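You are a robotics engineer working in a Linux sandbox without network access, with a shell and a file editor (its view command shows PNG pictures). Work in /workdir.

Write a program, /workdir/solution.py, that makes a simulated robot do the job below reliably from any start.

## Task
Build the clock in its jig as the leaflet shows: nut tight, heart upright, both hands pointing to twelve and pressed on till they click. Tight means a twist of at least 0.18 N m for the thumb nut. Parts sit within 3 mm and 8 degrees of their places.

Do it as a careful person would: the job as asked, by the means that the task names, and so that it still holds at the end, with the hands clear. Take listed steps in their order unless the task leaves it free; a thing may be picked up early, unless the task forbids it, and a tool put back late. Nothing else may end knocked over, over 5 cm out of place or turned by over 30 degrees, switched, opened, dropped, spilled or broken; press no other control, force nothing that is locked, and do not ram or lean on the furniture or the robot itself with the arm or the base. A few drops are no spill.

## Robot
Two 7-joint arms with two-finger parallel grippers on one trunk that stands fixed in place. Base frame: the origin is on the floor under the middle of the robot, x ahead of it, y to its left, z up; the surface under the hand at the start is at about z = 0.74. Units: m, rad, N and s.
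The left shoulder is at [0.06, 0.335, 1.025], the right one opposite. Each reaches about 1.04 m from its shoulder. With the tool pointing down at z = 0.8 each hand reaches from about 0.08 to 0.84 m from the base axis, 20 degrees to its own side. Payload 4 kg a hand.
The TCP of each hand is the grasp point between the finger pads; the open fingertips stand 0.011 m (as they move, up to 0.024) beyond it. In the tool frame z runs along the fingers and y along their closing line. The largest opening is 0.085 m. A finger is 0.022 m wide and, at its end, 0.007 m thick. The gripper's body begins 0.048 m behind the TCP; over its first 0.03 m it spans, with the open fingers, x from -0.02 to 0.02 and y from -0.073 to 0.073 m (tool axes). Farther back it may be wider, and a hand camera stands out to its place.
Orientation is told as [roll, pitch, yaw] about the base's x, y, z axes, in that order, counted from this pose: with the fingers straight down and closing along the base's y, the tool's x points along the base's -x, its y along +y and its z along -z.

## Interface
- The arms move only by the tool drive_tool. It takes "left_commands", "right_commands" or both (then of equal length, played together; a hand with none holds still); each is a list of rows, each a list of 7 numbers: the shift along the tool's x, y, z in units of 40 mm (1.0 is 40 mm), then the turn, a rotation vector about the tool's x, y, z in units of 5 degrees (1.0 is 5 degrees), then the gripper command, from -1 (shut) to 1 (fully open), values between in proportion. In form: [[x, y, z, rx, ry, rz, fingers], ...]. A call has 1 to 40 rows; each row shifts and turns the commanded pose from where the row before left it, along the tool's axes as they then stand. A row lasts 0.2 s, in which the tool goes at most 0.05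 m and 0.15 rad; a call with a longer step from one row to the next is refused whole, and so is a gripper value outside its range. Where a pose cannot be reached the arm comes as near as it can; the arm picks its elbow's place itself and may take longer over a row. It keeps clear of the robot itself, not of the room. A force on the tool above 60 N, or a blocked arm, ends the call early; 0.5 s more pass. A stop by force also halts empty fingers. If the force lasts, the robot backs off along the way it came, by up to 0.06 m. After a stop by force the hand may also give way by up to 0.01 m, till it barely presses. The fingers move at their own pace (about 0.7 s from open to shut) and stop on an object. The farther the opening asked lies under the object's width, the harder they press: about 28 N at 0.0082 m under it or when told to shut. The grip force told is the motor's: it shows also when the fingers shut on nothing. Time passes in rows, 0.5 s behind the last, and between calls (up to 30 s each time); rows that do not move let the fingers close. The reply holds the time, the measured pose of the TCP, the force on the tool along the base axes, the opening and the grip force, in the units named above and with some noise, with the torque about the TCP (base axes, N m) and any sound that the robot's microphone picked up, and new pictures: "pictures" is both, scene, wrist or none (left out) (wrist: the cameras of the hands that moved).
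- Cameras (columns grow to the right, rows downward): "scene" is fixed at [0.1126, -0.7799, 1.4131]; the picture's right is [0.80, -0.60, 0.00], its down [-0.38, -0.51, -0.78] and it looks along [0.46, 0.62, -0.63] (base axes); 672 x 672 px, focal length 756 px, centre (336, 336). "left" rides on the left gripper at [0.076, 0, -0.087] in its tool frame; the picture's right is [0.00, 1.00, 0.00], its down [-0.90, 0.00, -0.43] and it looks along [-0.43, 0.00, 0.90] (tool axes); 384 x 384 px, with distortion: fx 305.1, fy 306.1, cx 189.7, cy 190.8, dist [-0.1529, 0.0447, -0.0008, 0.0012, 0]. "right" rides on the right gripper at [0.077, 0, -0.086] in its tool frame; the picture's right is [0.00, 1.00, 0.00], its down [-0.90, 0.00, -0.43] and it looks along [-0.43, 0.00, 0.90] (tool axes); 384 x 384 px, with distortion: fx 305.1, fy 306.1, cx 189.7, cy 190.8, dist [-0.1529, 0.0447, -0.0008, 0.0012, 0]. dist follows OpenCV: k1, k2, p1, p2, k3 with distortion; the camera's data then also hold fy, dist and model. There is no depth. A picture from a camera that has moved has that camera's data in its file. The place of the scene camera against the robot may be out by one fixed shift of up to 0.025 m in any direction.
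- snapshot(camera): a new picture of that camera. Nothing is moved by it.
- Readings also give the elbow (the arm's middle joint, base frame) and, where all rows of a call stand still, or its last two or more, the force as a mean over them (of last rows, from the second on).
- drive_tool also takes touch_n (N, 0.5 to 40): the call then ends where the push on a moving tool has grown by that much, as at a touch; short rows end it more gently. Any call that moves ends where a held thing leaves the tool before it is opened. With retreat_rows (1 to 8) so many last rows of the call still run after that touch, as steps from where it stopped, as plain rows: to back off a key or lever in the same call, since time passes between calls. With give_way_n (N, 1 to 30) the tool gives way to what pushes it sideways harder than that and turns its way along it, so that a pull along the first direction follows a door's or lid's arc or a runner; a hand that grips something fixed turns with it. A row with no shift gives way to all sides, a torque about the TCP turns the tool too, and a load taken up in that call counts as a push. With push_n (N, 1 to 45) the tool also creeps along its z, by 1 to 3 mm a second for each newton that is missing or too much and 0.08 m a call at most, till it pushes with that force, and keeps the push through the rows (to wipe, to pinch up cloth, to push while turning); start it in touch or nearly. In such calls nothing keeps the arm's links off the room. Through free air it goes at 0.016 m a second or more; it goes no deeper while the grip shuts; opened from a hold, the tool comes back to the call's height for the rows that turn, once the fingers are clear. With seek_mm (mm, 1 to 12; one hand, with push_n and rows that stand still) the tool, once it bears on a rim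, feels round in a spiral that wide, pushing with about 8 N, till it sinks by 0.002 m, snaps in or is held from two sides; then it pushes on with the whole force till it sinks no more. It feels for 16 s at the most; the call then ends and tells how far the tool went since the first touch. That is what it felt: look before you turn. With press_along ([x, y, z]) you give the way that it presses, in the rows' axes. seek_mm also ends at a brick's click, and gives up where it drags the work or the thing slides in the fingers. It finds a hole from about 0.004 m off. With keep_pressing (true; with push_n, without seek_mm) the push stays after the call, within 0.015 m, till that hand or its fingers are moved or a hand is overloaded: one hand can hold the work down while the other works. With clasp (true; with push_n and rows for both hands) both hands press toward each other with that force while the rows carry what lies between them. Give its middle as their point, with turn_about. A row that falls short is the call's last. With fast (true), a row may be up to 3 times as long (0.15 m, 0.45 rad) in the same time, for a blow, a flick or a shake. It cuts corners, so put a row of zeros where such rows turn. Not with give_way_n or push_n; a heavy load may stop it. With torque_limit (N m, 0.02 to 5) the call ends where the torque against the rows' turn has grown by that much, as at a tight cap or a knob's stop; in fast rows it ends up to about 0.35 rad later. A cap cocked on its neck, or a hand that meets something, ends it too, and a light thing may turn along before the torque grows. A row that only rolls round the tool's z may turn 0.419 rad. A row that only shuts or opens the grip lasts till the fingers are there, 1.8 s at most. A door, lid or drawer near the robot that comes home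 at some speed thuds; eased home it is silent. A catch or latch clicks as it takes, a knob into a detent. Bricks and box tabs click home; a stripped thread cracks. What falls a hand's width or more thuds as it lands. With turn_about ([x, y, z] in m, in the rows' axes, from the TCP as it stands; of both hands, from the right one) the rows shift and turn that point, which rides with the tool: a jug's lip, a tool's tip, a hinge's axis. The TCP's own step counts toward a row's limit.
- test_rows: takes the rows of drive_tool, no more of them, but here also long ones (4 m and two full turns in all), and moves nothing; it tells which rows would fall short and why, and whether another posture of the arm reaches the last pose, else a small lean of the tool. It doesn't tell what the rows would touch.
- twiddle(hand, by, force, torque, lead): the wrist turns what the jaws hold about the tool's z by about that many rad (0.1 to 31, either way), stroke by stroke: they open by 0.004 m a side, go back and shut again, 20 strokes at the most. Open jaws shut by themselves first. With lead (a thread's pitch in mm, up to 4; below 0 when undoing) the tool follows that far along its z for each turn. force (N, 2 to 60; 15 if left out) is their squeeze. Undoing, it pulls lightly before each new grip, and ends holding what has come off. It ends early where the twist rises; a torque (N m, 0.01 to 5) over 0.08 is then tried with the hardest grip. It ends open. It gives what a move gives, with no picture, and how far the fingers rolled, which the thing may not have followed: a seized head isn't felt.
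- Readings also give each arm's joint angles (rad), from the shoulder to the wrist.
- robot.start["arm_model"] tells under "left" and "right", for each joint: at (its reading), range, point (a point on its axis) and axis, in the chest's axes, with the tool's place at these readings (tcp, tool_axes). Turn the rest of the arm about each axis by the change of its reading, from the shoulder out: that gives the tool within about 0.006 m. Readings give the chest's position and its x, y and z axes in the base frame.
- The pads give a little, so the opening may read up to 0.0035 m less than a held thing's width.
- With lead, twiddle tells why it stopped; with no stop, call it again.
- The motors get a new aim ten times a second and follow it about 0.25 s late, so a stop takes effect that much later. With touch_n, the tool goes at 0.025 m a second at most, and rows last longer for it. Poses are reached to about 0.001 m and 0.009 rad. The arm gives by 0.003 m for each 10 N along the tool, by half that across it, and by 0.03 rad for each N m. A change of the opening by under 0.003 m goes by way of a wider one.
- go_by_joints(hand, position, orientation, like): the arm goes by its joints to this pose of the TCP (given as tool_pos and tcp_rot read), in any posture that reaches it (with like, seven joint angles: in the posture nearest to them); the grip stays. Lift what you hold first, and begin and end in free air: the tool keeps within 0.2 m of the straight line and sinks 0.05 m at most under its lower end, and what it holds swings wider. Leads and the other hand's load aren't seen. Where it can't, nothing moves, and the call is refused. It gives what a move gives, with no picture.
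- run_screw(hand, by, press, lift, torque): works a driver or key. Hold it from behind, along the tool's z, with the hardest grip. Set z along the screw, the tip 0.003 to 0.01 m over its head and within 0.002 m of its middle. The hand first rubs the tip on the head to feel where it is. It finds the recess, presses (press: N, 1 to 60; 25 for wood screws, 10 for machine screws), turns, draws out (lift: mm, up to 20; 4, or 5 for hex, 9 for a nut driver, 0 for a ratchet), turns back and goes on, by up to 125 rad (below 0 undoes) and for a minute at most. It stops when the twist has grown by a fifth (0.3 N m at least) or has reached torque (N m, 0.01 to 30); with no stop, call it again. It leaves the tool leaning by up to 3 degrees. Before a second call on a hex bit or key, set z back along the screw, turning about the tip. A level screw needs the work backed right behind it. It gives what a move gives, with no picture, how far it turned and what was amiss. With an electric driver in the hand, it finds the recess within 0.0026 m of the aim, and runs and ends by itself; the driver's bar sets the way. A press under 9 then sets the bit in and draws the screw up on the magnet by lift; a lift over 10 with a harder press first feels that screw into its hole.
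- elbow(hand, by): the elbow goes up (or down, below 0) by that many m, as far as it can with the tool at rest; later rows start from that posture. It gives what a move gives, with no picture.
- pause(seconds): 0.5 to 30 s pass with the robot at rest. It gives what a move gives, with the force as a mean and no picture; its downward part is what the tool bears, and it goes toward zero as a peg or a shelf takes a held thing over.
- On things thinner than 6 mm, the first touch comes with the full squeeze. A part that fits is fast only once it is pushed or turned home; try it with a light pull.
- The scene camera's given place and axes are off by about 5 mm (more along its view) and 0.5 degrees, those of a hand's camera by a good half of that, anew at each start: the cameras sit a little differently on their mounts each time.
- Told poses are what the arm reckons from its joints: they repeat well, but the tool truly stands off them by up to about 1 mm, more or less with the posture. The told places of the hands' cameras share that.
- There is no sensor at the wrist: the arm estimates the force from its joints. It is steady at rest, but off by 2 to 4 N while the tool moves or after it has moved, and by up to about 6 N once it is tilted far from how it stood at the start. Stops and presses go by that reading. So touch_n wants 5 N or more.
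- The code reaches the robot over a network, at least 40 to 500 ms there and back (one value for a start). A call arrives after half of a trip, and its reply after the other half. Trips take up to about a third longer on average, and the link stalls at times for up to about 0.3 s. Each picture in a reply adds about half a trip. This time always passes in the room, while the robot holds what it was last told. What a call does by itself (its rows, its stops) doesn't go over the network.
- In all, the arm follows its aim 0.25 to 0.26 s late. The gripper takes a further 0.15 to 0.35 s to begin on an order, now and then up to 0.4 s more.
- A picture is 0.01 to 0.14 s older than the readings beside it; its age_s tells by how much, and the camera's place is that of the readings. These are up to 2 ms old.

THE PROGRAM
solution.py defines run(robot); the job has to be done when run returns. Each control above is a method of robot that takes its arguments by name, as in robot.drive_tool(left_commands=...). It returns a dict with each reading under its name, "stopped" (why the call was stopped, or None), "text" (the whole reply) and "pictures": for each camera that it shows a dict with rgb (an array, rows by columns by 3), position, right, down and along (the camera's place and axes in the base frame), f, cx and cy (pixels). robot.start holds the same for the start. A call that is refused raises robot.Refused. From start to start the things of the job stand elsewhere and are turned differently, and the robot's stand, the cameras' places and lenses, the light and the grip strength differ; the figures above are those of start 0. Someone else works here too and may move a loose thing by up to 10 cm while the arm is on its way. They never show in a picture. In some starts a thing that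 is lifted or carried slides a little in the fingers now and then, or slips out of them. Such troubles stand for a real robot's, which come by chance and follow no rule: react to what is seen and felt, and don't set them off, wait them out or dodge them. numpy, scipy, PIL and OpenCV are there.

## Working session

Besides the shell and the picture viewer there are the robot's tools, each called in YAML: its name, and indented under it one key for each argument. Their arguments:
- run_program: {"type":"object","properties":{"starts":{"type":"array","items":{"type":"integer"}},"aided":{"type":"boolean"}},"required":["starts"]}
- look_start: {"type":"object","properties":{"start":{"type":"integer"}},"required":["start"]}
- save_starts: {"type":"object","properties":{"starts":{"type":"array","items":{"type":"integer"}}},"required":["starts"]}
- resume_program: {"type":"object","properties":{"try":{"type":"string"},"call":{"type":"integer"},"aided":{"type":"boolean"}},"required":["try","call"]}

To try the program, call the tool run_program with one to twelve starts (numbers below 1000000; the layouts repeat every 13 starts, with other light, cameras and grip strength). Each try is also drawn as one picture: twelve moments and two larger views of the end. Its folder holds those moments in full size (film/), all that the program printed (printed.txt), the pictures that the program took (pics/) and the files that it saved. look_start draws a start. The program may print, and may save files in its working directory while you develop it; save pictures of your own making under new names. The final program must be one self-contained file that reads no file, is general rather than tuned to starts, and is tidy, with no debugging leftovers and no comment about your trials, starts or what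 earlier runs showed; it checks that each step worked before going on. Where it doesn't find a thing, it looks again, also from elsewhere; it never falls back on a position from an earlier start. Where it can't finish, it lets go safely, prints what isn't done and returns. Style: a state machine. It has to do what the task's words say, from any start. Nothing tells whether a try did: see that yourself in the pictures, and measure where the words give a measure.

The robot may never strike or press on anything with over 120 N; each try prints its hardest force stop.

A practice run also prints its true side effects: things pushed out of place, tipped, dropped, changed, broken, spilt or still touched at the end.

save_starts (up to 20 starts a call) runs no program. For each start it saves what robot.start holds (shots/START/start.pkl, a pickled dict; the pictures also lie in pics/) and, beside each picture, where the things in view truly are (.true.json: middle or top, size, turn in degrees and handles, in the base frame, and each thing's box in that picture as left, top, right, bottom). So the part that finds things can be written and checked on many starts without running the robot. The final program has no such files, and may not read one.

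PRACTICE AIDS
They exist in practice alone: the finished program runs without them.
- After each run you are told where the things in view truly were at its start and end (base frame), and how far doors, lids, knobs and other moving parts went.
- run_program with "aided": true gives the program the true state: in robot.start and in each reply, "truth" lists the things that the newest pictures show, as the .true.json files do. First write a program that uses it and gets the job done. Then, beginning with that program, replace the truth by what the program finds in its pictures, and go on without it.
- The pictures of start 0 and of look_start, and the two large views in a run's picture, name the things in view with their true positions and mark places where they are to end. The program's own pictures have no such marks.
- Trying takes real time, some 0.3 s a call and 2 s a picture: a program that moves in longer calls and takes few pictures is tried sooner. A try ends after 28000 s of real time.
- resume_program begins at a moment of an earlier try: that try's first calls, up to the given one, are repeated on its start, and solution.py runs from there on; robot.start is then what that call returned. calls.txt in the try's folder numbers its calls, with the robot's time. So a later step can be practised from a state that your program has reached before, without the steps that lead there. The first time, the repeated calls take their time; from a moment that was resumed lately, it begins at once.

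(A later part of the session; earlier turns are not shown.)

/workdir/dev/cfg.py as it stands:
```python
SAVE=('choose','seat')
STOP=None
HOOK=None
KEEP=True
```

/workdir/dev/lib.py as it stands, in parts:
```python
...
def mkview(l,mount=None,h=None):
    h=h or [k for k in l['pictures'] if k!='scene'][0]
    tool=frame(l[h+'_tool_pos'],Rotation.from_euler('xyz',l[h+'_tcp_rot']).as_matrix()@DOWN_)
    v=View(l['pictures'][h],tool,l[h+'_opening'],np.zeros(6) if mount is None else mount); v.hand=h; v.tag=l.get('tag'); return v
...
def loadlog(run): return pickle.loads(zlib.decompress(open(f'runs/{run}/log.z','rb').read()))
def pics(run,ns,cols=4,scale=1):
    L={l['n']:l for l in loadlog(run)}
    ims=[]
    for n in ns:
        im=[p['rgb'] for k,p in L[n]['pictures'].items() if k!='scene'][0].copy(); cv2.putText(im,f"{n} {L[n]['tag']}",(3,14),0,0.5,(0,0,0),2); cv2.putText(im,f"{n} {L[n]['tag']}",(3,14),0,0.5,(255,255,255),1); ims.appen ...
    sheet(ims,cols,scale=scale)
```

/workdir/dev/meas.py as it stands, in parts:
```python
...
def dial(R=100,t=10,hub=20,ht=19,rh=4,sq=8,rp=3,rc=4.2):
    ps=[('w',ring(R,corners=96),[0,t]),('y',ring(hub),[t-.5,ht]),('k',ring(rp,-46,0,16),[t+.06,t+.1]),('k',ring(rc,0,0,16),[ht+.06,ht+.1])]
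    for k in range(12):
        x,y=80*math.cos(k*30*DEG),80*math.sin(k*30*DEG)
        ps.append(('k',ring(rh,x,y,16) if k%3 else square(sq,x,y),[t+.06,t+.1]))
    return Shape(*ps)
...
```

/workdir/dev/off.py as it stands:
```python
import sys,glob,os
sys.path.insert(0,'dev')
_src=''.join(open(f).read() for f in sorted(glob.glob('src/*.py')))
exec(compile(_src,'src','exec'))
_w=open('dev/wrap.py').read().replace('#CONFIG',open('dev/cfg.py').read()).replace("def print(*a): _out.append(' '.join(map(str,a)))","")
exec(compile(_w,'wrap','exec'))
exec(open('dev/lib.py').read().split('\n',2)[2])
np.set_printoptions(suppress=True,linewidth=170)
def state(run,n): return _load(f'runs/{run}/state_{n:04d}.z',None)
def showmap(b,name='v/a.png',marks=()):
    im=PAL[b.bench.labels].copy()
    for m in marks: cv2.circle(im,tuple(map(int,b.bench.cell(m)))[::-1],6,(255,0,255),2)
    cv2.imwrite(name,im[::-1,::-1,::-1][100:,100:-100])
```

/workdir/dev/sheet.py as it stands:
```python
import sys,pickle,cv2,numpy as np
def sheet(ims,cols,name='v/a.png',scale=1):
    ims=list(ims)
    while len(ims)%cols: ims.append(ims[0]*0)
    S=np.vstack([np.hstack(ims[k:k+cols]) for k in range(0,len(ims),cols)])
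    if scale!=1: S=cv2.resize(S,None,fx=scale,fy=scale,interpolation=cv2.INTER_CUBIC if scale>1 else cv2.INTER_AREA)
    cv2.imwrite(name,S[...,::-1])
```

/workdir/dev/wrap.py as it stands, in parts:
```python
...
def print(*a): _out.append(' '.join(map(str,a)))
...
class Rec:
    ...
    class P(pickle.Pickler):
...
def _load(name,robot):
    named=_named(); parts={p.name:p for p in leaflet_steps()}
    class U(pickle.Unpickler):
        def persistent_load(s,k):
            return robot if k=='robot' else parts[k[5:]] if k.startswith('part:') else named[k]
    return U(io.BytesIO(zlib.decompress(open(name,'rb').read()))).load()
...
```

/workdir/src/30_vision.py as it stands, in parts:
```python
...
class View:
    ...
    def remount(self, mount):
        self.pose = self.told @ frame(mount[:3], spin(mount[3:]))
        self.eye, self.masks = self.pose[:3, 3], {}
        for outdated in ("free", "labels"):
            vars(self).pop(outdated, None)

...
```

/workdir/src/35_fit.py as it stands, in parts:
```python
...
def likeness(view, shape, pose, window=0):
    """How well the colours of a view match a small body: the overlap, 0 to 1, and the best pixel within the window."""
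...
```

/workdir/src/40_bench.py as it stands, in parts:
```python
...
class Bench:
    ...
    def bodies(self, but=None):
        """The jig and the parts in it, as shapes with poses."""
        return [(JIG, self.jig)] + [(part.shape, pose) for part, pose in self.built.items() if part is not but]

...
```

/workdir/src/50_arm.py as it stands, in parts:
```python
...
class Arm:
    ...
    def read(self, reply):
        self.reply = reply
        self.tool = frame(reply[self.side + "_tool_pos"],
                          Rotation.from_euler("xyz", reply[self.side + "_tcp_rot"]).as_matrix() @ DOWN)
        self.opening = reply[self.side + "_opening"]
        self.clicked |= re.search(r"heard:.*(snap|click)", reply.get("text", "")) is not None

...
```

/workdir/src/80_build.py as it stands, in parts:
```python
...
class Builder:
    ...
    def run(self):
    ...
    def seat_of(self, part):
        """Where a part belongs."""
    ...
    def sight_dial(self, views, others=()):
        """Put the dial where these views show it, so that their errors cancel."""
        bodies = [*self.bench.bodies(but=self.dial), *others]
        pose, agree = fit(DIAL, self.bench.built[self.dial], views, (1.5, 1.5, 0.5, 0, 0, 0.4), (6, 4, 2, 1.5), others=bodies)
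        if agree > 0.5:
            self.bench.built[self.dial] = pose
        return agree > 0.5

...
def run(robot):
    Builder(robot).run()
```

View /workdir/runs/021_start45/tiles0.png

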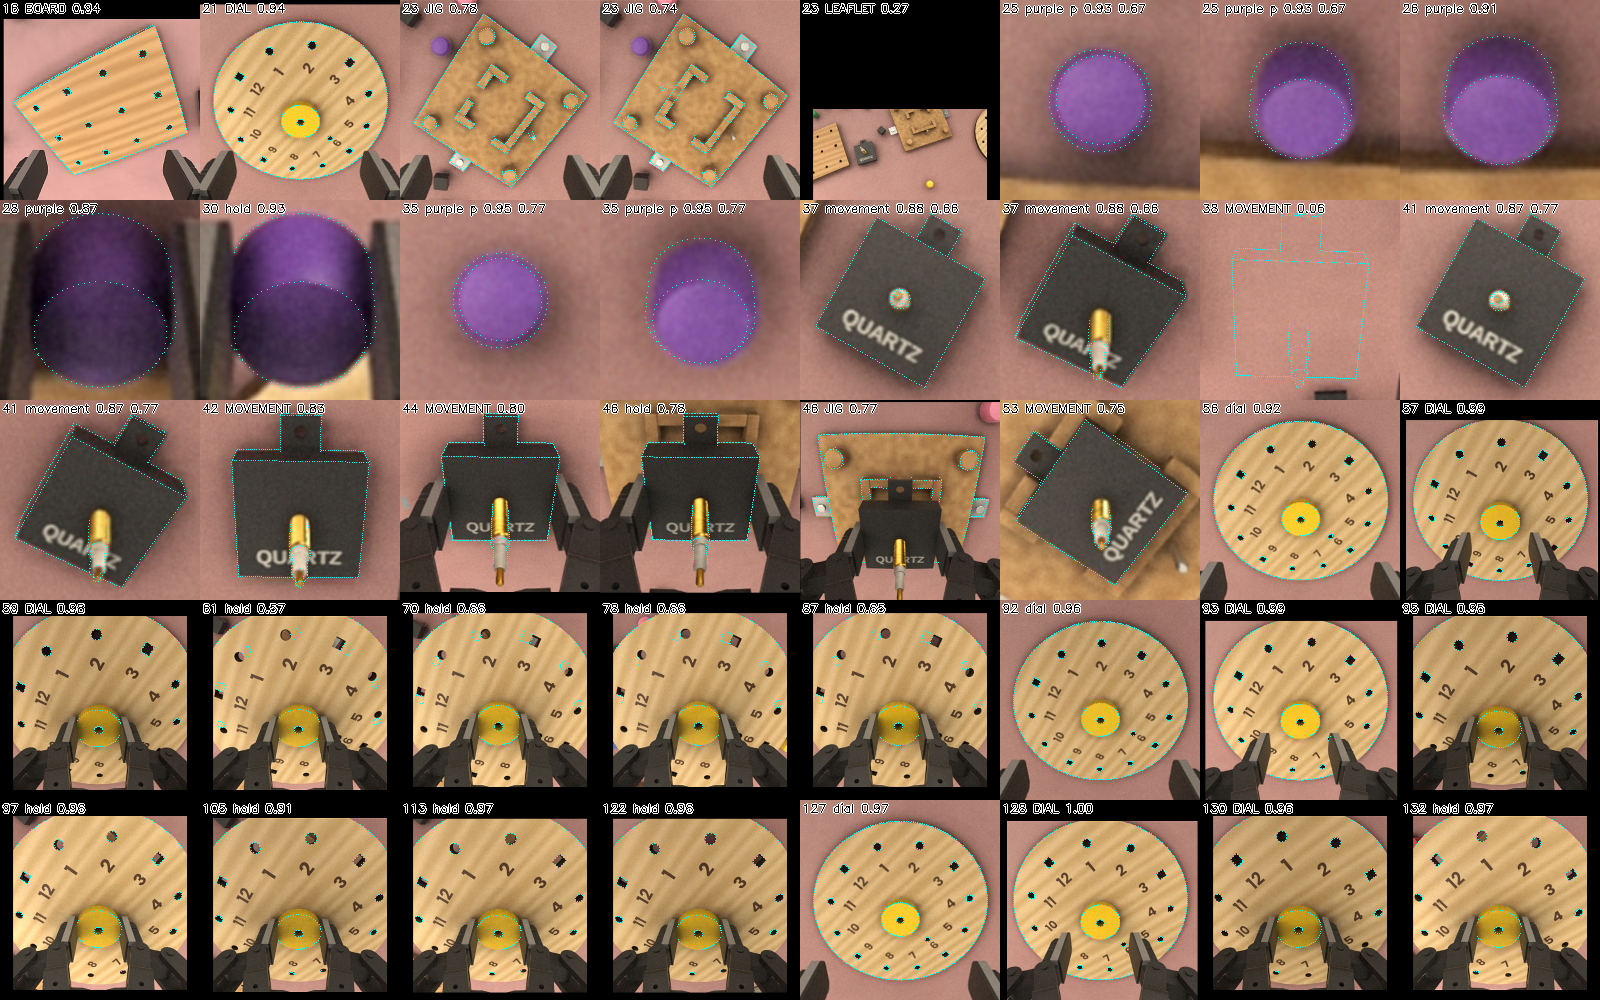

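```bash
cd /workdir && awk '/^#314 /,/^#334 /' runs/021_start45/debug.txt | cut -c1-200; awk '/locate hour hand/,0' runs/021_start45/debug.txt | cut -c1-200 | head -70; cat runs/021_start45/printed.txt | tail -5
```

```text
#314 t1045.5 seat dial (2002)
   #316 t1057.4 drive_tool {'touch_n': 6} [ 615.2 -278.9  798.9] F [0.9, 2.3, 3.7] op 0.0406 stopped in row 10 (right): TOUCH
   #317 t1059.0 drive_tool {'push_n': 8} [ 615.2 -278.9  798.9] F [-0.2, 2.2, 7.1] op 0.0406 
   opening 40.6 tool-put [ 0.   0.2 -0.5]
#317 t1059.0 check dial (2025)
   #321 fit DIAL (615.4,-278.3,764.8 yaw1.4 lean0.0) ag 0.95 d[ 0.   0.2 -0.6] w[0.  0.  0.4]
#321 t1068.8 locate thumb nut (2040)
   #323 search thumb nut (883.2,-12.4,740.0 yaw19.6 lean0.0) iou 0.80 ag 0.80 paint True 0.4s
#323 t1074.8 plan thumb nut (2048)
   cost 2.92 left grasp[876.8,-8.7,767.7,150,32] put[610.5,-272.8,817.9,132,32] w25.6 op34.6 final True 0.1s
#323 t1074.8 grasp thumb nut (2048)
   #325 fit NUT (881.8,-14.5,740.0 yaw18.4 lean0.0) ag 0.89 d[-1.4 -2.1 -0. ] w[ 0.   0.  -1.1]
   #327 fit NUT (881.6,-15.7,740.5 yaw12.2 lean0.4) ag 0.91 d[-0.  -0.6  0. ] w[-0.  -0.  -5.7]
   opening 25.0 tool-put 
#328 t1093.1 align thumb nut (2069)
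   #329 hold d[-0.6  0.4  0.8] w[-0.  -0.2  0. ] lean 0 ag 0.88 0.2s 
   #329 fit DIAL (614.1,-280.5,763.4 yaw1.2 lean0.0) ag 0.99 d[-1.3 -2.1 -1.4] w[ 0.   0.  -0.3]
#330 t1099.8 seat thumb nut (2081)
   #331 t1107.2 drive_tool {'touch_n': 6} [ 610.  -274.8  818. ] F [0.4, 0.4, 1.4] op 0.025 stopped in row 31 (left): TOUCH
   #332 t1108.7 drive_tool {'push_n': 4} [ 609.5 -274.6  818. ] F [-0.1, 1.6, 4.6] op 0.025 
   opening 25.0 tool-put [-0.3  0.6  1.4]
#332 t1108.7 check thumb nut (2096)
   #334 fit DIAL (613.4,-280.7,763.6 yaw0.9 lean0.0) ag 0.98 d[-0.7 -0.3  0.1] w[ 0.   0.  -0.2]
   #334 fit NUT (613.8,-280.3,789.6 yaw-0.8 lean0.0) ag 0.94 d[0.4 0.4 0.7] w[ 0.   0.  -1.7]
#334 t1112.5 tighten thumb nut (2102)
#514 t1888.4 locate hour hand (3368)
   #517 search hour hand (720.2,-141.8,740.0 yaw29.7 lean0.0) iou 0.91 ag 0.86 paint True 0.4s
#517 t1900.3 plan hour hand (3381)
   cost 0.07 right grasp[720.2,-141.8,765.8,-162,0] put[614.0,-280.7,818.9,-192,-0] w15.9 op24.9 final True 0.0s
#517 t1900.3 grasp hour hand (3381)
   #518 fit HOUR_HAND (719.4,-142.3,740.0 yaw29.8 lean0.0) ag 0.91 d[-0.8 -0.5 -0. ] w[-0.  -0.   0.1]
   #520 fit HOUR_HAND (720.1,-142.7,740.1 yaw30.3 lean0.4) ag 0.94 d[0.3 0.5 0. ] w[ 0.  -0.   0.8]
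   #520 fit HOUR_HAND (720.1,-142.7,740.1 yaw22.2 lean0.4) ag 0.47 d[0.4 0.6 0. ] w[ 0.  -0.  -0.3]
   #520 fit HOUR_HAND (720.1,-142.8,740.1 yaw30.5 lean0.4) ag 0.87 d[0.4 0.4 0. ] w[ 0.  0. -6.]
   #520 fit HOUR_HAND (720.1,-142.7,740.1 yaw13.8 lean0.4) ag 0.39 d[0.4 0.6 0. ] w[ 0.   0.  -1.7]
   #520 fit HOUR_HAND (720.1,-142.7,740.1 yaw43.6 lean0.4) ag 0.38 d[0.4 0.6 0. ] w[0.  0.  0.1]
   opening 15.2 tool-put 
#521 t1909.8 align hour hand (3393)
   #522 hold d[-0.3 -0.4  0.2] w[-0.  -0.3  0.3] lean 0 ag 0.96 0.4s 
   #522 fit DIAL (614.7,-278.9,764.5 yaw-0.4 lean0.0) ag 0.95 d[0.7 1.8 0.7] w[ 0.  0. -0.]
#523 t1914.8 point hour hand (3403)
   #525 hold d[-0.   0.1 -0. ] w[ 0.   0.3 -0.3] lean 0 ag 0.91 0.4s 
#525 t1920.8 seat hour hand (3418)
   #526 t1923.8 drive_tool {'touch_n': 6} [ 614.4 -279.1  820.2] F [1.1, 1.2, 3.0] op 0.0152 heard: snap | stopped in row 8 (right): TOUCH
   #527 t1925.4 drive_tool {'push_n': 8} [ 614.4 -279.2  820.1] F [0.2, 1.8, 8.7] op 0.0152 
   opening 15.2 tool-put [0.2 0.4 1. ]
#527 t1925.4 check hour hand (3431)
   #529 fit DIAL (614.6,-279.7,764.9 yaw-0.3 lean0.0) ag 0.92 d[-0.1 -0.9  0.4] w[0.  0.  0.2]
   #529 fit HOUR_HAND (614.8,-279.1,795.1 yaw-0.1 lean0.0) ag 0.98 d[0.2 0.7 0.9] w[0.  0.  0.1]
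#529 t1929.3 locate minute hand (3439)
   #531 search minute hand (740.7,-519.3,740.0 yaw107.3 lean0.0) iou 0.92 ag 0.81 paint True 0.6s
#531 t1934.6 plan minute hand (3447)
   cost 0.66 right grasp[741.1,-522.9,767.5,-85,-12] put[611.1,-279.0,832.4,-192,-12] w15.9 op24.9 final True 0.1s
#531 t1934.6 grasp minute hand (3447)
   #532 fit MINUTE_HAND (739.0,-520.0,739.9 yaw107.2 lean0.0) ag 0.84 d[-1.7 -0.7 -0.1] w[ 0.  0. -0.]
   #534 fit MINUTE_HAND (739.4,-520.2,740.1 yaw107.2 lean0.5) ag 0.96 d[ 0.1 -0.1  0. ] w[-0. -0.  0.]
   #534 fit MINUTE_HAND (739.3,-519.8,740.1 yaw100.9 lean0.5) ag 0.40 d[-0.   0.3  0. ] w[-0.  -0.   0.8]
   #534 fit MINUTE_HAND (739.8,-519.6,740.1 yaw114.1 lean0.5) ag 0.39 d[0.5 0.4 0. ] w[-0.  -0.  -0.1]
   #534 fit MINUTE_HAND (739.3,-519.7,740.1 yaw92.3 lean0.5) ag 0.34 d[0.  0.4 0. ] w[ 0.   0.  -0.8]
   #534 fit MINUTE_HAND (739.3,-519.7,740.1 yaw122.7 lean0.5) ag 0.33 d[-0.   0.4  0. ] w[0.  0.  1.6]
   opening 15.6 tool-put 
#535 t1947.5 align minute hand (3466)
   #536 hold d[ 0.4 -0.3 -0.4] w[0.  2.1 0.1] lean 2 ag 0.96 0.5s 
   #536 fit DIAL (614.2,-279.6,764.6 yaw-0.3 lean0.0) ag 0.90 d[-0.4  0.1 -0.2] w[ 0.  0. -0.]
#537 t1954.4 point minute hand (3481)
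   #539 hold d[ 0.3 -0.1  0.1] w[0.1 1.1 0.2] lean 1 ag 0.91 0.5s 
#539 t1958.8 seat minute hand (3493)
   #540 t1961.8 drive_tool {'touch_n': 6} [ 611.8 -278.7  834.2] F [1.5, 1.0, 2.8] op 0.0156 heard: snap | stopped in row 7 (right): TOUCH
   #541 t1963.3 drive_tool {'push_n': 8} [ 611.6 -278.8  834.1] F [1.8, 1.1, 8.3] op 0.0156 
   opening 15.6 tool-put [0.4 0.5 1.7]
#541 t1963.3 check minute hand (3509)
   #543 fit DIAL (614.3,-279.6,764.8 yaw-0.2 lean0.0) ag 0.89 d[ 0.1 -0.   0.1] w[0.  0.  0.1]
   #543 fit MINUTE_HAND (614.4,-279.2,805.3 yaw-0.2 lean0.0) ag 0.83 d[0.1 0.4 0.5] w[ 0.  0. -0.]
#543 t1967.6 inspect  (3518)
   #546 fit DIAL (614.6,-279.6,765.1 yaw-0.3 lean0.0) ag 0.91 d[0.3 0.  0.3] w[ 0.   0.  -0.2]
   #546 fit SQUARE (615.1,-359.5,766.5 yaw0.9 lean0.0) ag 0.84 d[ 0.9  0.1 -0. ] w[0.  0.  1.2]
   #546 fit SQUARE (534.7,-279.5,766.3 yaw1.8 lean0.0) ag 0.71 d[ 0.1 -0.4 -0.3] w[0.  0.  2.1]
   #546 fit SQUARE (614.4,-199.2,765.9 yaw0.4 lean0.0) ag 0.73 d[-0.7  0.4 -0.7] w[0.  0.  0.8]
   #546 fit HEART (695.7,-279.3,766.5 yaw0.8 lean0.0) ag 0.75 d[ 1.1  0.8 -0. ] w[0.  0.  1.1]
   #546 fit teal (545.5,-320.0,765.5 yaw-0.3 lean0.0) ag 0.82 d[ 0.4 -0.9 -1.1] w[0. 0. 0.]
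   #546 fit green (575.1,-349.2,765.8 yaw-0.3 lean0.0) ag 0.82 d[ 0.9 -0.6 -0.7] w[0. 0. 0.]
   #546 fit yellow (655.1,-348.8,766.6 yaw-0.3 lean0.0) ag 0.75 d[0.9 0.4 0. ] w[0. 0. 0.]
   #546 fit orange (683.9,-319.4,766.5 yaw-0.3 lean0.0) ag 0.76 d[ 0.2  0.6 -0. ] w[0. 0. 0.]
   #546 fit brown (683.9,-239.5,765.7 yaw-0.3 lean0.0) ag 0.78 d[-0.2  0.5 -0.9] w[0. 0. 0.]
   #546 fit pink (654.3,-210.2,766.5 yaw-0.3 lean0.0) ag 0.71 d[-0.8  0.4 -0. ] w[0. 0. 0.]
   #546 fit purple (574.4,-210.6,766.0 yaw-0.3 lean0.0) ag 0.77 d[-0.7 -0.5 -0.6] w[0. 0. 0.]
   #546 fit blue (544.8,-239.7,765.7 yaw-0.3 lean0.0) ag 0.74 d[-0.8 -0.6 -0.9] w[0. 0. 0.]
   #546 fit HOUR_HAND (614.5,-279.2,794.5 yaw0.3 lean0.0) ag 0.51 d[-0.2  0.4  0.1] w[0.  0.  0.6]
   #546 fit MINUTE_HAND (614.5,-279.0,805.1 yaw0.1 lean0.0) ag 0.49 d[-0.2  0.6  0.1] w[0.  0.  0.4]
the hour hand is not seen to be in its place
the minute hand is not seen to be in its place
#546 t1979.3 locate hour hand (3534)
#546 t1979.3 survey hour hand (3534)
#556 t2012.1 locate hour hand (3578)
#556 t2012.1 survey hour hand (3578)
SEAT dial: it does not go into its seat
the hour hand is not seen to be in its place
the minute hand is not seen to be in its place
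Not done: fit the hour hand, fit the minute hand
calls 592 cpu 111 built 15
```

```bash
cd /workdir && cat dev/lib.py | head -60; python3 - <<'E'
exec(open('dev/off.py').read())
L=loadlog('021_start45')
print([(l['n'],l['tag'][:8]) for l in L if l['n']<330])
E
```

```text
import sys,glob,pickle; sys.path.insert(0,'dev')
for f in sorted(glob.glob('src/[0-8]*.py')): exec(compile(open(f).read(),f,'exec'))
from sheet import sheet
DOWN_=np.diag([-1.,1,-1])
def mkview(l,mount=None,h=None):
    h=h or [k for k in l['pictures'] if k!='scene'][0]
    tool=frame(l[h+'_tool_pos'],Rotation.from_euler('xyz',l[h+'_tcp_rot']).as_matrix()@DOWN_)
    v=View(l['pictures'][h],tool,l[h+'_opening'],np.zeros(6) if mount is None else mount); v.hand=h; v.tag=l.get('tag'); return v
PAL=np.array([(235,215,215),(255,255,255),(0,0,0),(210,180,130),(110,60,20),(255,0,0),(255,130,0),(150,130,0),(255,255,0),(0,180,0),(0,220,220),(0,60,255),(140,0,220),(255,60,200),(0,255,150),(90,90,120)],np.uint8)
def labelled(v): return PAL[v.labels]
import zlib
def loadlog(run): return pickle.loads(zlib.decompress(open(f'runs/{run}/log.z','rb').read()))
def pics(run,ns,cols=4,scale=1):
    L={l['n']:l for l in loadlog(run)}
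    ims=[]
    for n in ns:
        im=[p['rgb'] for k,p in L[n]['pictures'].items() if k!='scene'][0].copy(); cv2.putText(im,f"{n} {L[n]['tag']}",(3,14),0,0.5,(0,0,0),2); cv2.putText(im,f"{n} {L[n]['tag']}",(3,14),0,0.5,(255,255,255),1); ims.append(im)
    sheet(ims,cols,scale=scale)
[(2, 'survey '), (3, 'survey '), (4, 'survey '), (5, 'survey '), (7, 'survey '), (8, 'survey '), (9, 'survey '), (10, 'survey '), (13, 'calibrat'), (14, 'calibrat'), (15, 'calibrat'), (16, 'calibrat'), (18, 'calibrat'), (19, 'calibrat'), (20, 'calibrat'), (21, 'calibrat'), (22, 'find_jig'), (23, 'find_jig'), (24, 'locate p'), (25, 'locate p'), (26, 'grasp pu'), (28, 'grasp pu'), (30, 'set_down'), (33, 'set_down'), (34, 'locate p'), (35, 'locate p'), (36, 'locate m'), (37, 'locate m'), (38, 'grasp mo'), (39, 'locate m'), (40, 'locate m'), (41, 'locate m'), (42, 'grasp mo'), (44, 'grasp mo'), (46, 'align mo'), (51, 'check mo'), (52, 'check mo'), (53, 'check mo'), (54, 'locate t'), (55, 'locate d'), (56, 'locate d'), (57, 'grasp di'), (59, 'grasp di'), (61, 'align di'), (70, 'align di'), (78, 'align di'), (87, 'set_down'), (90, 'set_down'), (91, 'locate d'), (92, 'locate d'), (93, 'grasp di'), (95, 'grasp di'), (97, 'align di'), (105, 'align di'), (113, 'align di'), (122, 'set_down'), (125, 'set_down'), (126, 'locate d'), (127, 'locate d'), (128, 'grasp di'), (130, 'grasp di'), (132, 'align di'), (140, 'align di'), (148, 'align di'), (157, 'set_down'), (160, 'set_down'), (161, 'locate d'), (162, 'locate d'), (163, 'grasp di'), (165, 'grasp di'), (167, 'align di'), (175, 'align di'), (183, 'align di'), (192, 'set_down'), (195, 'set_down'), (196, 'locate d'), (197, 'locate d'), (198, 'grasp di'), (200, 'grasp di'), (202, 'align di'), (210, 'align di'), (219, 'align di'), (228, 'set_down'), (231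, 'set_down'), (232, 'locate d'), (233, 'locate d'), (234, 'grasp di'), (236, 'grasp di'), (238, 'align di'), (246, 'align di'), (257, 'align di'), (266, 'set_down'), (269, 'set_down'), (270, 'locate d'), (271, 'locate d'), (272, 'grasp di'), (274, 'grasp di'), (276, 'align di'), (284, 'align di'), (292, 'align di'), (303, 'set_down'), (306, 'set_down'), (307, 'locate d'), (308, 'locate d'), (309, 'grasp di'), (311, 'grasp di'), (313, 'align di'), (319, 'check di'), (320, 'check di'), (321, 'check di'), (322, 'locate t'), (323, 'locate t'), (325, 'grasp th'), (327, 'grasp th'), (329, 'align th')]
```

```bash
cd /workdir && ls runs/021_start45/film; python3 - <<'E'
exec(open('dev/off.py').read())
pics('021_start45',[53,90,91,125,126,160,161,195,231,269,306,313,544,545,546,543],cols=4)
E
```

```text
00_0s.png
01_57s.png
02_99s.png
03_162s.png
04_274s.png
05_490s.png
06_682s.png
07_937s.png
08_1195s.png
09_1493s.png
10_1749s.png
11_2122s.png
```

View /workdir/v/a.png

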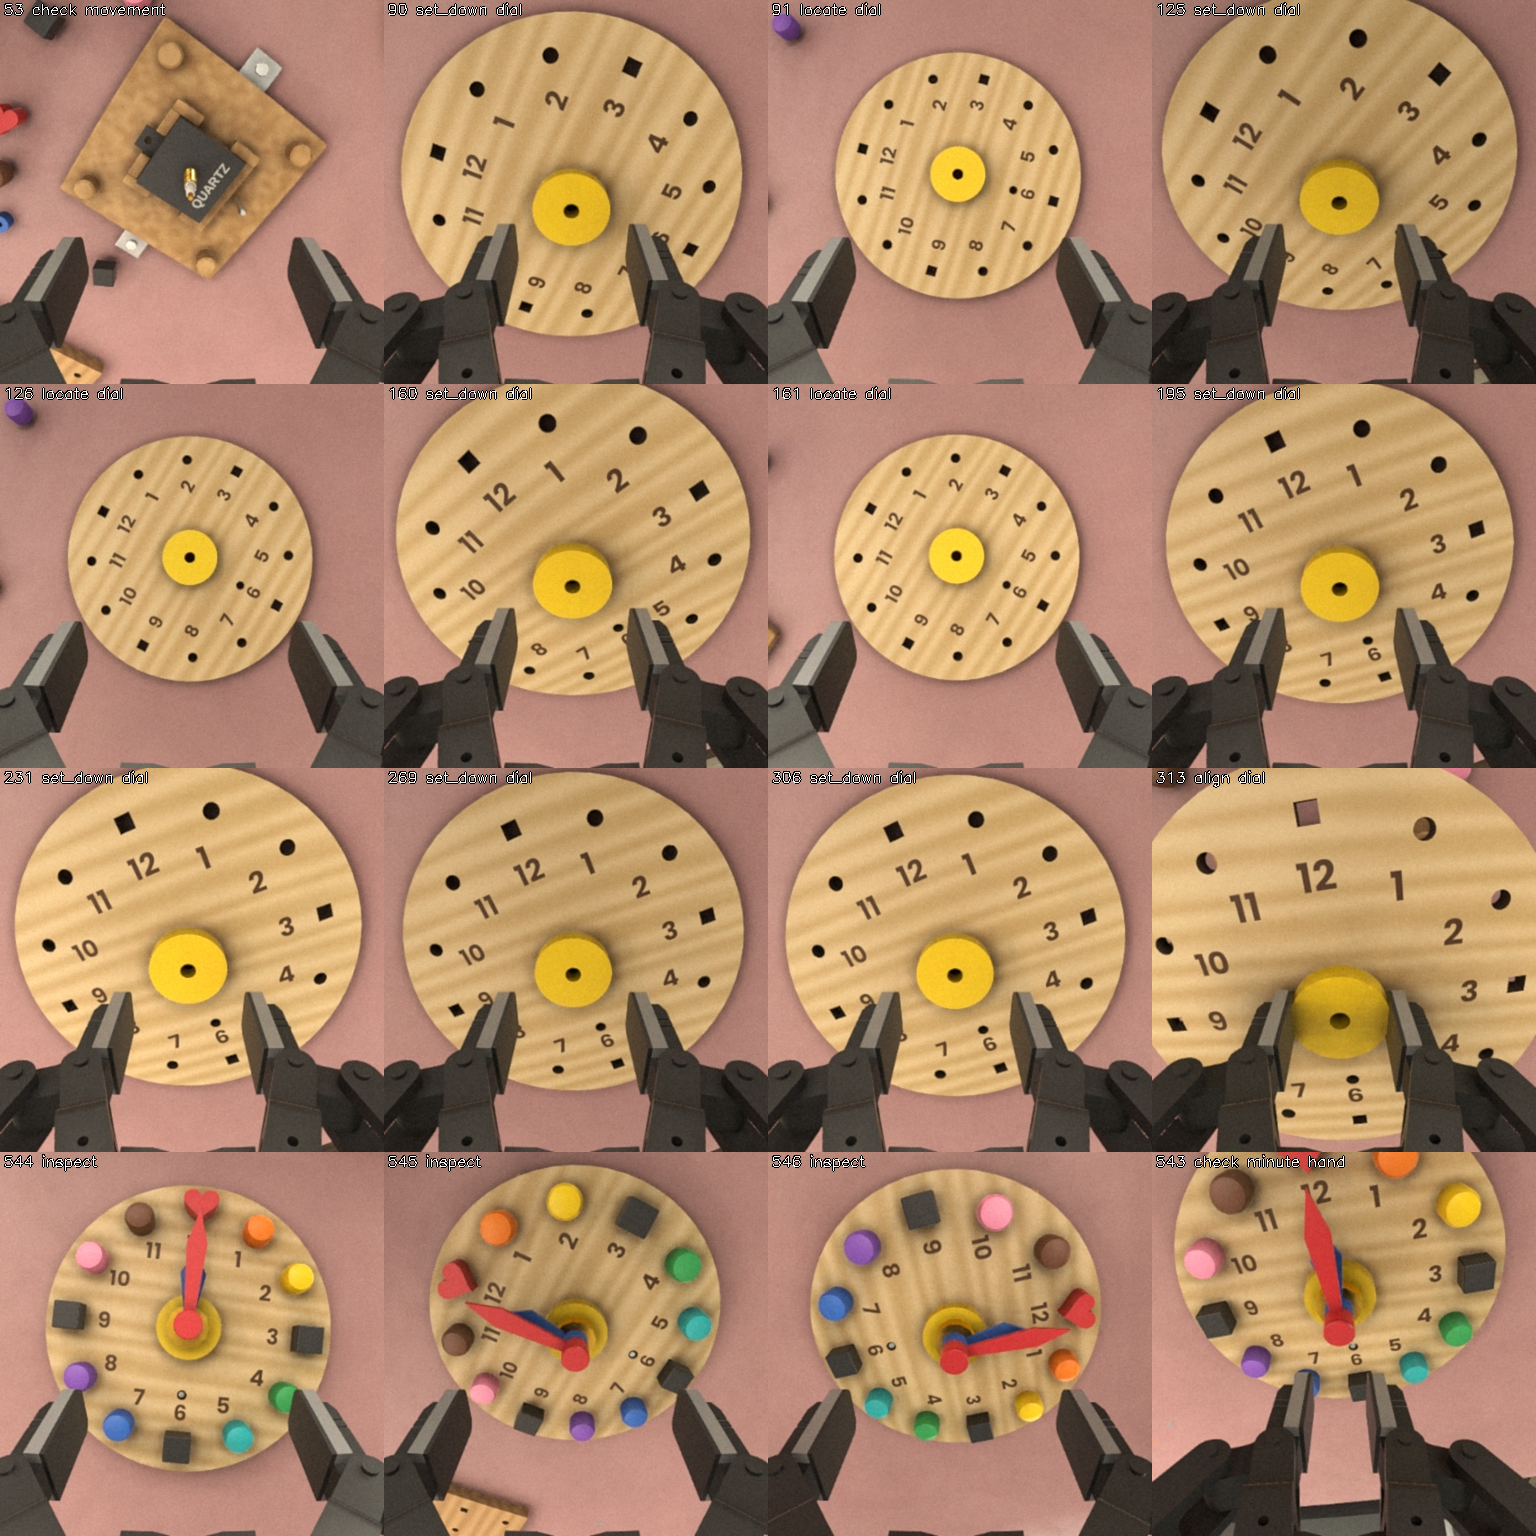

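View /workdir/runs/021_start45/film.png

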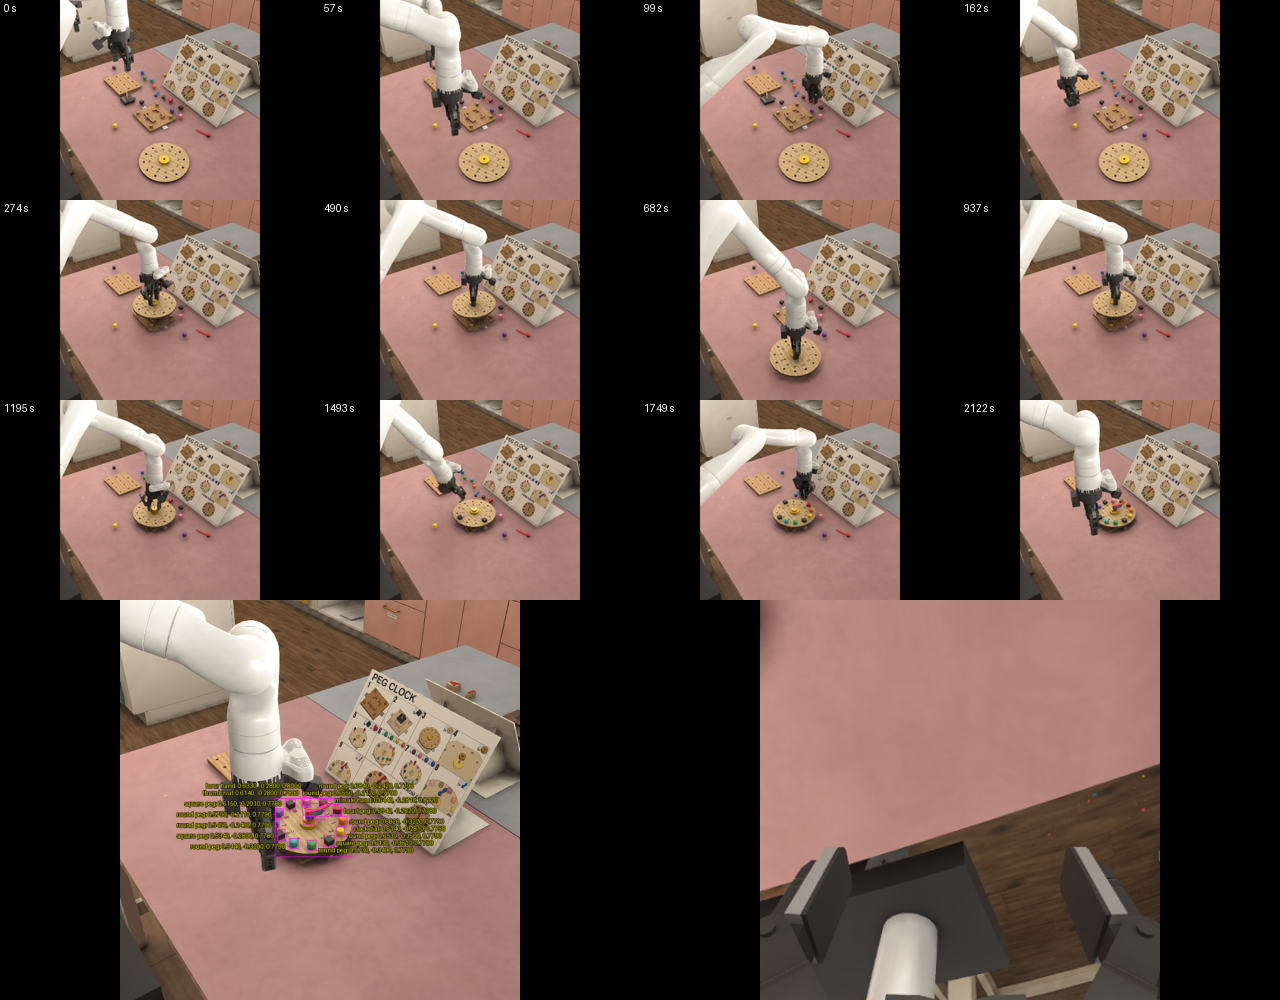

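```bash
cd /workdir && python3 - <<'E'
import re,glob,numpy as np
from collections import defaultdict
for f in sorted(glob.glob('runs/0[12][17]_*/debug.txt')):
    st=None; ins=defaultdict(list); dial=[]; chk=[]
    for l in open(f):
        m=re.match(r'#\d+ t[\d.]+ (\w+) (.*) \(',l)
        if m: st=m.group(1); part=m.group(2); continue
        m=re.search(r'fit (\w+) .* ag ([\d.]+)',l)
        if m and st=='inspect': ins[m.group(1)].append(float(m.group(2)))
        if m and st=='check' and m.group(1)!='DIAL': chk.append((float(m.group(2)),m.group(1)))
        m=re.search(r'hold d.* ag ([\d.]+)',l)
        if m and part=='dial' and st=='align': dial.append(float(m.group(1)))
    print(f[5:17],'inspect H',ins['HOUR_HAND'],'M',ins['MINUTE_HAND'],'minpeg',min([min(v) for k,v in ins.items() if v and 'HAND' not in k],default=None),'check',sorted(chk)[:2],'dial',dial[:3])
E
```

```text
011_start1/d inspect H [] M [] minpeg None check [(0.81, 'MINUTE_HAND'), (0.94, 'HOUR_HAND')] dial []
017_start33/ inspect H [0.77] M [0.8] minpeg 0.83 check [(0.65, 'blue'), (0.74, 'MOVEMENT')] dial [0.99]
017_start34/ inspect H [0.77] M [0.85] minpeg 0.84 check [(0.77, 'MOVEMENT'), (0.87, 'yellow')] dial [0.96]
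017_start35/ inspect H [0.72] M [0.67] minpeg 0.82 check [(0.79, 'MOVEMENT'), (0.82, 'SQUARE')] dial [0.96]
017_start36/ inspect H [] M [] minpeg None check [(0.72, 'MOVEMENT'), (0.73, 'NUT')] dial [0.96]
017_start37/ inspect H [0.69] M [0.61] minpeg 0.72 check [(0.77, 'blue'), (0.79, 'SQUARE')] dial [0.79]
017_start38/ inspect H [0.77] M [0.79] minpeg 0.86 check [(0.8, 'MOVEMENT'), (0.8, 'green')] dial [0.99]
017_start39/ inspect H [0.8] M [0.83] minpeg 0.85 check [(0.78, 'NUT'), (0.79, 'MOVEMENT')] dial [0.98]
017_start40/ inspect H [0.73] M [0.79] minpeg 0.79 check [(0.71, 'green'), (0.77, 'MOVEMENT')] dial [1.0]
017_start41/ inspect H [0.82] M [0.8] minpeg 0.86 check [(0.72, 'teal'), (0.74, 'yellow')] dial [0.96]
017_start42/ inspect H [0.73] M [0.78] minpeg 0.74 check [(0.74, 'MINUTE_HAND'), (0.74, 'orange')] dial [0.98]
017_start43/ inspect H [] M [] minpeg None check [(0.74, 'MOVEMENT'), (0.76, 'NUT')] dial [0.98, 0.95, 0.96]
017_start44/ inspect H [] M [] minpeg None check [(0.78, 'MOVEMENT'), (0.87, 'NUT')] dial [0.99]
021_start45/ inspect H [0.51] M [0.49] minpeg 0.71 check [(0.74, 'green'), (0.75, 'MOVEMENT')] dial [0.57, 0.66, 0.66]
021_start46/ inspect H [0.73] M [0.77] minpeg 0.81 check [(0.64, 'blue'), (0.68, 'orange')] dial [0.99]
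021_start47/ inspect H [0.7] M [0.66] minpeg 0.68 check [(0.77, 'yellow'), (0.81, 'NUT')] dial [1.0]
021_start48/ inspect H [0.82] M [0.83] minpeg 0.86 check [(0.74, 'MINUTE_HAND'), (0.79, 'green')] dial [0.97]
021_start49/ inspect H [] M [] minpeg None check [(0.74, 'brown'), (0.76, 'MOVEMENT')] dial [0.99]
021_start50/ inspect H [0.64] M [0.59] minpeg 0.66 check [(0.65, 'blue'), (0.76, 'MOVEMENT')] dial [0.98]
021_start51/ inspect H [0.75] M [0.76] minpeg 0.76 check [(0.6, 'green'), (0.75, 'MINUTE_HAND')] dial [0.96]
021_start52/ inspect H [0.74] M [0.75] minpeg 0.78 check [(0.65, 'NUT'), (0.76, 'brown')] dial [0.94]
021_start53/ inspect H [0.72] M [0.78] minpeg 0.75 check [(0.62, 'orange'), (0.72, 'green')] dial [1.0]
021_start54/ inspect H [0.68] M [0.78] minpeg 0.84 check [(0.69, 'teal'), (0.74, 'pink')] dial [0.94]
021_start56/ inspect H [0.64] M [0.63] minpeg 0.67 check [(0.26, 'teal'), (0.72, 'NUT')] dial [1.0]
021_start57/ inspect H [0.8] M [0.75] minpeg 0.78 check [(0.7, 'yellow'), (0.74, 'MINUTE_HAND')] dial [0.97]
```

```bash
cd /workdir && cat > dev/meas.py <<'E'
exec(open('dev/off.py').read())
fit=_fit
import multiprocessing as mp
def one(run):
    ss=sorted(glob.glob(f'runs/{run}/state_*.z')); b=_load(ss[-1],None)
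    L=loadlog(run)
    ins=[mkview(l,b.right.mount) for l in L if l['tag'].startswith('inspect')][:3]
    tig=[mkview(l,b.right.mount) for l in L if l['tag'].startswith('tighten')][-2:]
    if not ins: return run
    for p in b.steps[3:]: b.bench.built.setdefault(p,b.seat_of(p))
    out=run
    for w in (0.8,1.2):
        b.sight_dial(ins)
        pos=[fit(p.shape,b.seat_of(p),ins,(1,1,2,0,0,4*bool(p.period)),others=b.bench.bodies(but=p),within=w)[1] for p in b.steps[3:]]
        neg=[fit(p.shape,b.seat_of(p),[v],(1,1,2,0,0,4*bool(p.period)),within=w)[1] for p in b.steps[3:] for v in tig]
        out+=f' | w{w} pegs min {min(pos[:-2]):.2f} H {pos[-2]:.2f} M {pos[-1]:.2f} absent max {max(neg):.2f}'
    return out
runs=[os.path.basename(r) for r in sorted(glob.glob('runs/021_*'))]
with mp.Pool(4) as P:
    for o in P.imap(one,runs): print(o)
E
nproc; python3 dev/meas.py
```

```text
2
021_start45 | w0.8 pegs min 0.71 H 0.53 M 0.51 absent max 0.35 | w1.2 pegs min 0.79 H 0.63 M 0.61 absent max 0.44
021_start46 | w0.8 pegs min 0.80 H 0.73 M 0.77 absent max 0.37 | w1.2 pegs min 0.84 H 0.80 M 0.87 absent max 0.41
021_start47 | w0.8 pegs min 0.68 H 0.70 M 0.67 absent max 0.36 | w1.2 pegs min 0.84 H 0.81 M 0.82 absent max 0.46
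021_start48 | w0.8 pegs min 0.87 H 0.82 M 0.84 absent max 0.37 | w1.2 pegs min 0.89 H 0.88 M 0.93 absent max 0.48
021_start49
021_start50 | w0.8 pegs min 0.67 H 0.64 M 0.59 absent max 0.42 | w1.2 pegs min 0.79 H 0.71 M 0.81 absent max 0.49
021_start51 | w0.8 pegs min 0.76 H 0.76 M 0.76 absent max 0.46 | w1.2 pegs min 0.85 H 0.93 M 0.86 absent max 0.53
021_start52 | w0.8 pegs min 0.79 H 0.73 M 0.75 absent max 0.37 | w1.2 pegs min 0.86 H 0.85 M 0.89 absent max 0.41
021_start53 | w0.8 pegs min 0.76 H 0.71 M 0.78 absent max 0.42 | w1.2 pegs min 0.80 H 0.94 M 0.88 absent max 0.49
021_start54 | w0.8 pegs min 0.84 H 0.66 M 0.78 absent max 0.38 | w1.2 pegs min 0.87 H 0.88 M 0.89 absent max 0.55
021_start56 | w0.8 pegs min 0.67 H 0.63 M 0.64 absent max 0.38 | w1.2 pegs min 0.82 H 0.79 M 0.77 absent max 0.43
021_start57 | w0.8 pegs min 0.79 H 0.80 M 0.75 absent max 0.39 | w1.2 pegs min 0.87 H 0.86 M 0.89 absent max 0.45
```

```bash
cd /workdir && cat > dev/meas.py <<'E'
exec(open('dev/off.py').read())
fit=_fit
import multiprocessing as mp
def one(run):
    ss=sorted(glob.glob(f'runs/{run}/state_*.z')); b=_load(ss[-1],None)
    L=loadlog(run)
    ins=[mkview(l,b.right.mount) for l in L if l['tag'].startswith('inspect')][:3]
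    tig=[mkview(l,b.right.mount) for l in L if l['tag'].startswith('tighten')][-2:]
    if not ins: return run
    for p in b.steps[3:]: b.bench.built.setdefault(p,b.seat_of(p))
    b.sight_dial(ins)
    def m(p,vs,o):
        pose,ag=fit(p.shape,b.seat_of(p),vs,(1,1,2,0,0,4*bool(p.period)),others=o)
        return ag,np.mean([likeness(v,p.shape,pose)[0] for v in vs])
    pos=np.array([m(p,ins,b.bench.bodies(but=p)) for p in b.steps[3:]])
    neg=np.array([m(p,[v],()) for p in b.steps[3:] for v in tig])
    chk=[]
    for l in L:
        if l['tag'].startswith('check'):
            p=next(q for q in b.steps if q.name==l['tag'][6:])
            if p in b.steps[2:]:
                v=mkview(l); v.remount(getattr(b,v.hand).mount); keep=dict(b.bench.built)
                for q in b.steps[b.steps.index(p):]: b.bench.built.pop(q,None)
                b.sight_dial([v]); chk.append((*m(p,[v],b.bench.bodies()),p.name[:6])); b.bench.built=keep
    chk.sort(key=lambda c:c[0]+c[1])
    return f"{run[-2:]} like pegs min {pos[:-2,1].min():.2f} H {pos[-2].round(2)} M {pos[-1].round(2)} absent like {neg[:,1].max():.2f} sum {neg.sum(1).max():.2f} chk {[(round(a,2),round(float(c),2),n) for a,c,n in chk[:2]]}"
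runs=[os.path.basename(r) for r in sorted(glob.glob('runs/021_*'))]
with mp.Pool(2) as P:
    for o in P.imap(one,runs): print(o)
E
python3 dev/meas.py
```

```text
45 like pegs min 0.75 H [0.53 0.22] M [0.51 0.84] absent like 0.09 sum 0.35 chk [(0.94, 0.46, 'thumb '), (0.74, 0.93, 'teal p')]
46 like pegs min 0.73 H [0.73 0.23] M [0.77 0.87] absent like 0.09 sum 0.39 chk [(0.91, 0.57, 'thumb '), (0.69, 0.84, 'brown ')]
47 like pegs min 0.75 H [0.7  0.25] M [0.67 0.85] absent like 0.09 sum 0.40 chk [(0.8, 0.58, 'thumb '), (0.85, 0.8, 'brown ')]
48 like pegs min 0.71 H [0.82 0.22] M [0.84 0.85] absent like 0.06 sum 0.38 chk [(0.86, 0.58, 'thumb '), (0.95, 0.68, 'brown ')]
021_start49
50 like pegs min 0.72 H [0.64 0.23] M [0.59 0.87] absent like 0.08 sum 0.43 chk [(0.85, 0.58, 'thumb '), (0.65, 0.92, 'blue p')]
51 like pegs min 0.78 H [0.76 0.25] M [0.76 0.87] absent like 0.08 sum 0.47 chk [(0.85, 0.56, 'thumb '), (0.6, 0.95, 'green ')]
52 like pegs min 0.74 H [0.73 0.22] M [0.75 0.88] absent like 0.08 sum 0.37 chk [(0.65, 0.51, 'thumb '), (0.77, 0.83, 'square')]
53 like pegs min 0.76 H [0.71 0.21] M [0.78 0.87] absent like 0.07 sum 0.42 chk [(0.86, 0.57, 'thumb '), (0.62, 0.97, 'orange')]
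54 like pegs min 0.68 H [0.66 0.22] M [0.78 0.84] absent like 0.07 sum 0.39 chk [(0.91, 0.58, 'thumb '), (0.69, 0.93, 'teal p')]
56 like pegs min 0.73 H [0.63 0.23] M [0.64 0.86] absent like 0.07 sum 0.38 chk [(0.27, 0.64, 'teal p'), (0.72, 0.48, 'thumb ')]
57 like pegs min 0.75 H [0.8  0.23] M [0.75 0.85] absent like 0.07 sum 0.40 chk [(0.9, 0.54, 'thumb '), (0.71, 0.81, 'yellow')]
```

```bash
cd /workdir && awk '/locate hour hand/,0' runs/021_start49/debug.txt | cut -c1-160 | head -24; ls runs/021_start49 | grep state | tail -12 | tr '\n' ' '; cat dev/feas.py; grep -h "fit LEAFLET\|fit JIG" runs/021_start49/debug.txt | head -3; python3 - <<'E'
import json,glob
for s in (10,23):
    for f in glob.glob(f'shots/{s}/pics/*scene*.true.json'):
        T=json.load(open(f)); T=T['things'] if isinstance(T,dict) else T
        for t in T:
            if any(k in str(t.get('name',t.get('what',''))) for k in('hour','leaf','jig','stand')): print(s,t)
E
```

```text
#299 t1122.3 locate hour hand (1842)
   #301 search hour hand (857.2,93.5,740.0 yaw33.6 lean0.0) iou 0.92 ag 0.98 paint True 0.6s
#301 t1129.0 plan hour hand (1851)
PLAN hour hand: there is no way to take it
#301 t1129.0 recover hour hand (1852)
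#304 t1135.3 locate hour hand (1859)
   #306 search hour hand (857.3,93.8,740.0 yaw33.5 lean0.0) iou 0.93 ag 0.99 paint True 0.6s
#306 t1140.2 plan hour hand (1865)
PLAN hour hand: there is no way to take it
#306 t1140.2 recover hour hand (1866)
#309 t1146.4 locate hour hand (1873)
   #311 search hour hand (857.5,94.1,740.0 yaw33.5 lean0.0) iou 0.93 ag 0.99 paint True 0.7s
#311 t1151.5 plan hour hand (1880)
PLAN hour hand: there is no way to take it
#311 t1151.5 recover hour hand (1881)
#314 t1157.9 locate hour hand (1888)
   #316 search hour hand (857.4,93.8,740.0 yaw33.6 lean0.0) iou 0.93 ag 0.99 paint True 0.7s
#316 t1162.9 plan hour hand (1895)
PLAN hour hand: there is no way to take it
#316 t1162.9 recover hour hand (1896)
#319 t1169.2 locate hour hand (1904)
   #321 search hour hand (857.3,93.7,740.0 yaw33.5 lean0.0) iou 0.92 ag 0.98 paint True 0.6s
#321 t1174.3 plan hour hand (1911)
PLAN hour hand: there is no way to take it
state_0314.z state_0319.z state_0324.z state_0329.z state_0334.z state_0339.z state_0344.z state_0349.z state_0354.z state_0359.z state_0364.z state_0369.z exec(open('/workdir/dev/off.py').read())
from multiprocessing import Pool
b=state('017_start36',306); b.bench.labels[:]=0; b.bench.distances=None
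print('leaflet edge y',b.bench.leaflet[1,3]+0.21,'foot x',b.bench.leaflet[0,3])
def cost(a):
    k,x,y,yaw=a; part=b.steps[k]; pose=upright(x,y,0.74,yaw*DEG)
    best=math.inf
    for m in sorted(b.planner.grasps(part,pose,False),key=lambda m:m.cost):
        if m.cost>=min(best,25): break
        c=m.cost+b.planner.crowding(m.grasp,m.width+0.005)
        if c<best and all(gripper_shape(round(o,3)).gaps(apply(m.hold,part.shape.wire)).min()>=g for o,g in ((m.width+5*MM,MM),(m.width+3*MM,0))): best=c
    return best
ys=(0.085,0.095,0.11,0.14,0.2,0.4)
with Pool(4) as P:
  for k,yaws in ((3,(0,22,45,67)),(6,(0,45,90,135)),(2,(0,)),(7,(0,)),(15,range(0,360,45))):
    print(b.steps[k].name,ys)
    for x in (0.82,0.86,0.9):
        print(x,' | '.join(''.join('#' if c>23 else str(min(9,int(c))) for c in P.map(cost,[(k,x,y,a) for a in yaws])) for y in ys))
   #25 fit JIG (614.6,-178.9,739.1 yaw-0.1 lean0.0) ag 0.85 d[-1.4 -0.9 -0.9] w[ 0.   0.  -2.1]
   #25 fit JIG (614.6,-178.9,739.1 yaw179.9 lean0.0) ag 0.81 d[-1.4 -0.9 -0.9] w[ 0.   0.  -2.1]
   #25 fit LEAFLET (795.8,-179.5,739.1 yaw0.2 lean60.0) ag 0.50 d[-12.8  -0.3   0. ] w[0.  0.  0.3]
10 {'name': 'hour hand', 'centre': [0.874, 0.105, 0.745], 'size': [0.016, 0.054, 0.01], 'yaw': -57.0, 'tilt': 0, 'foot_top_z': [0.74, 0.75], 'box': [83, 399, 119, 410]}
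23 {'name': 'hour hand', 'centre': [0.874, 0.105, 0.745], 'size': [0.016, 0.054, 0.01], 'yaw': -57.0, 'tilt': 0, 'foot_top_z': [0.74, 0.75], 'box': [99, 411, 138, 422]}
```

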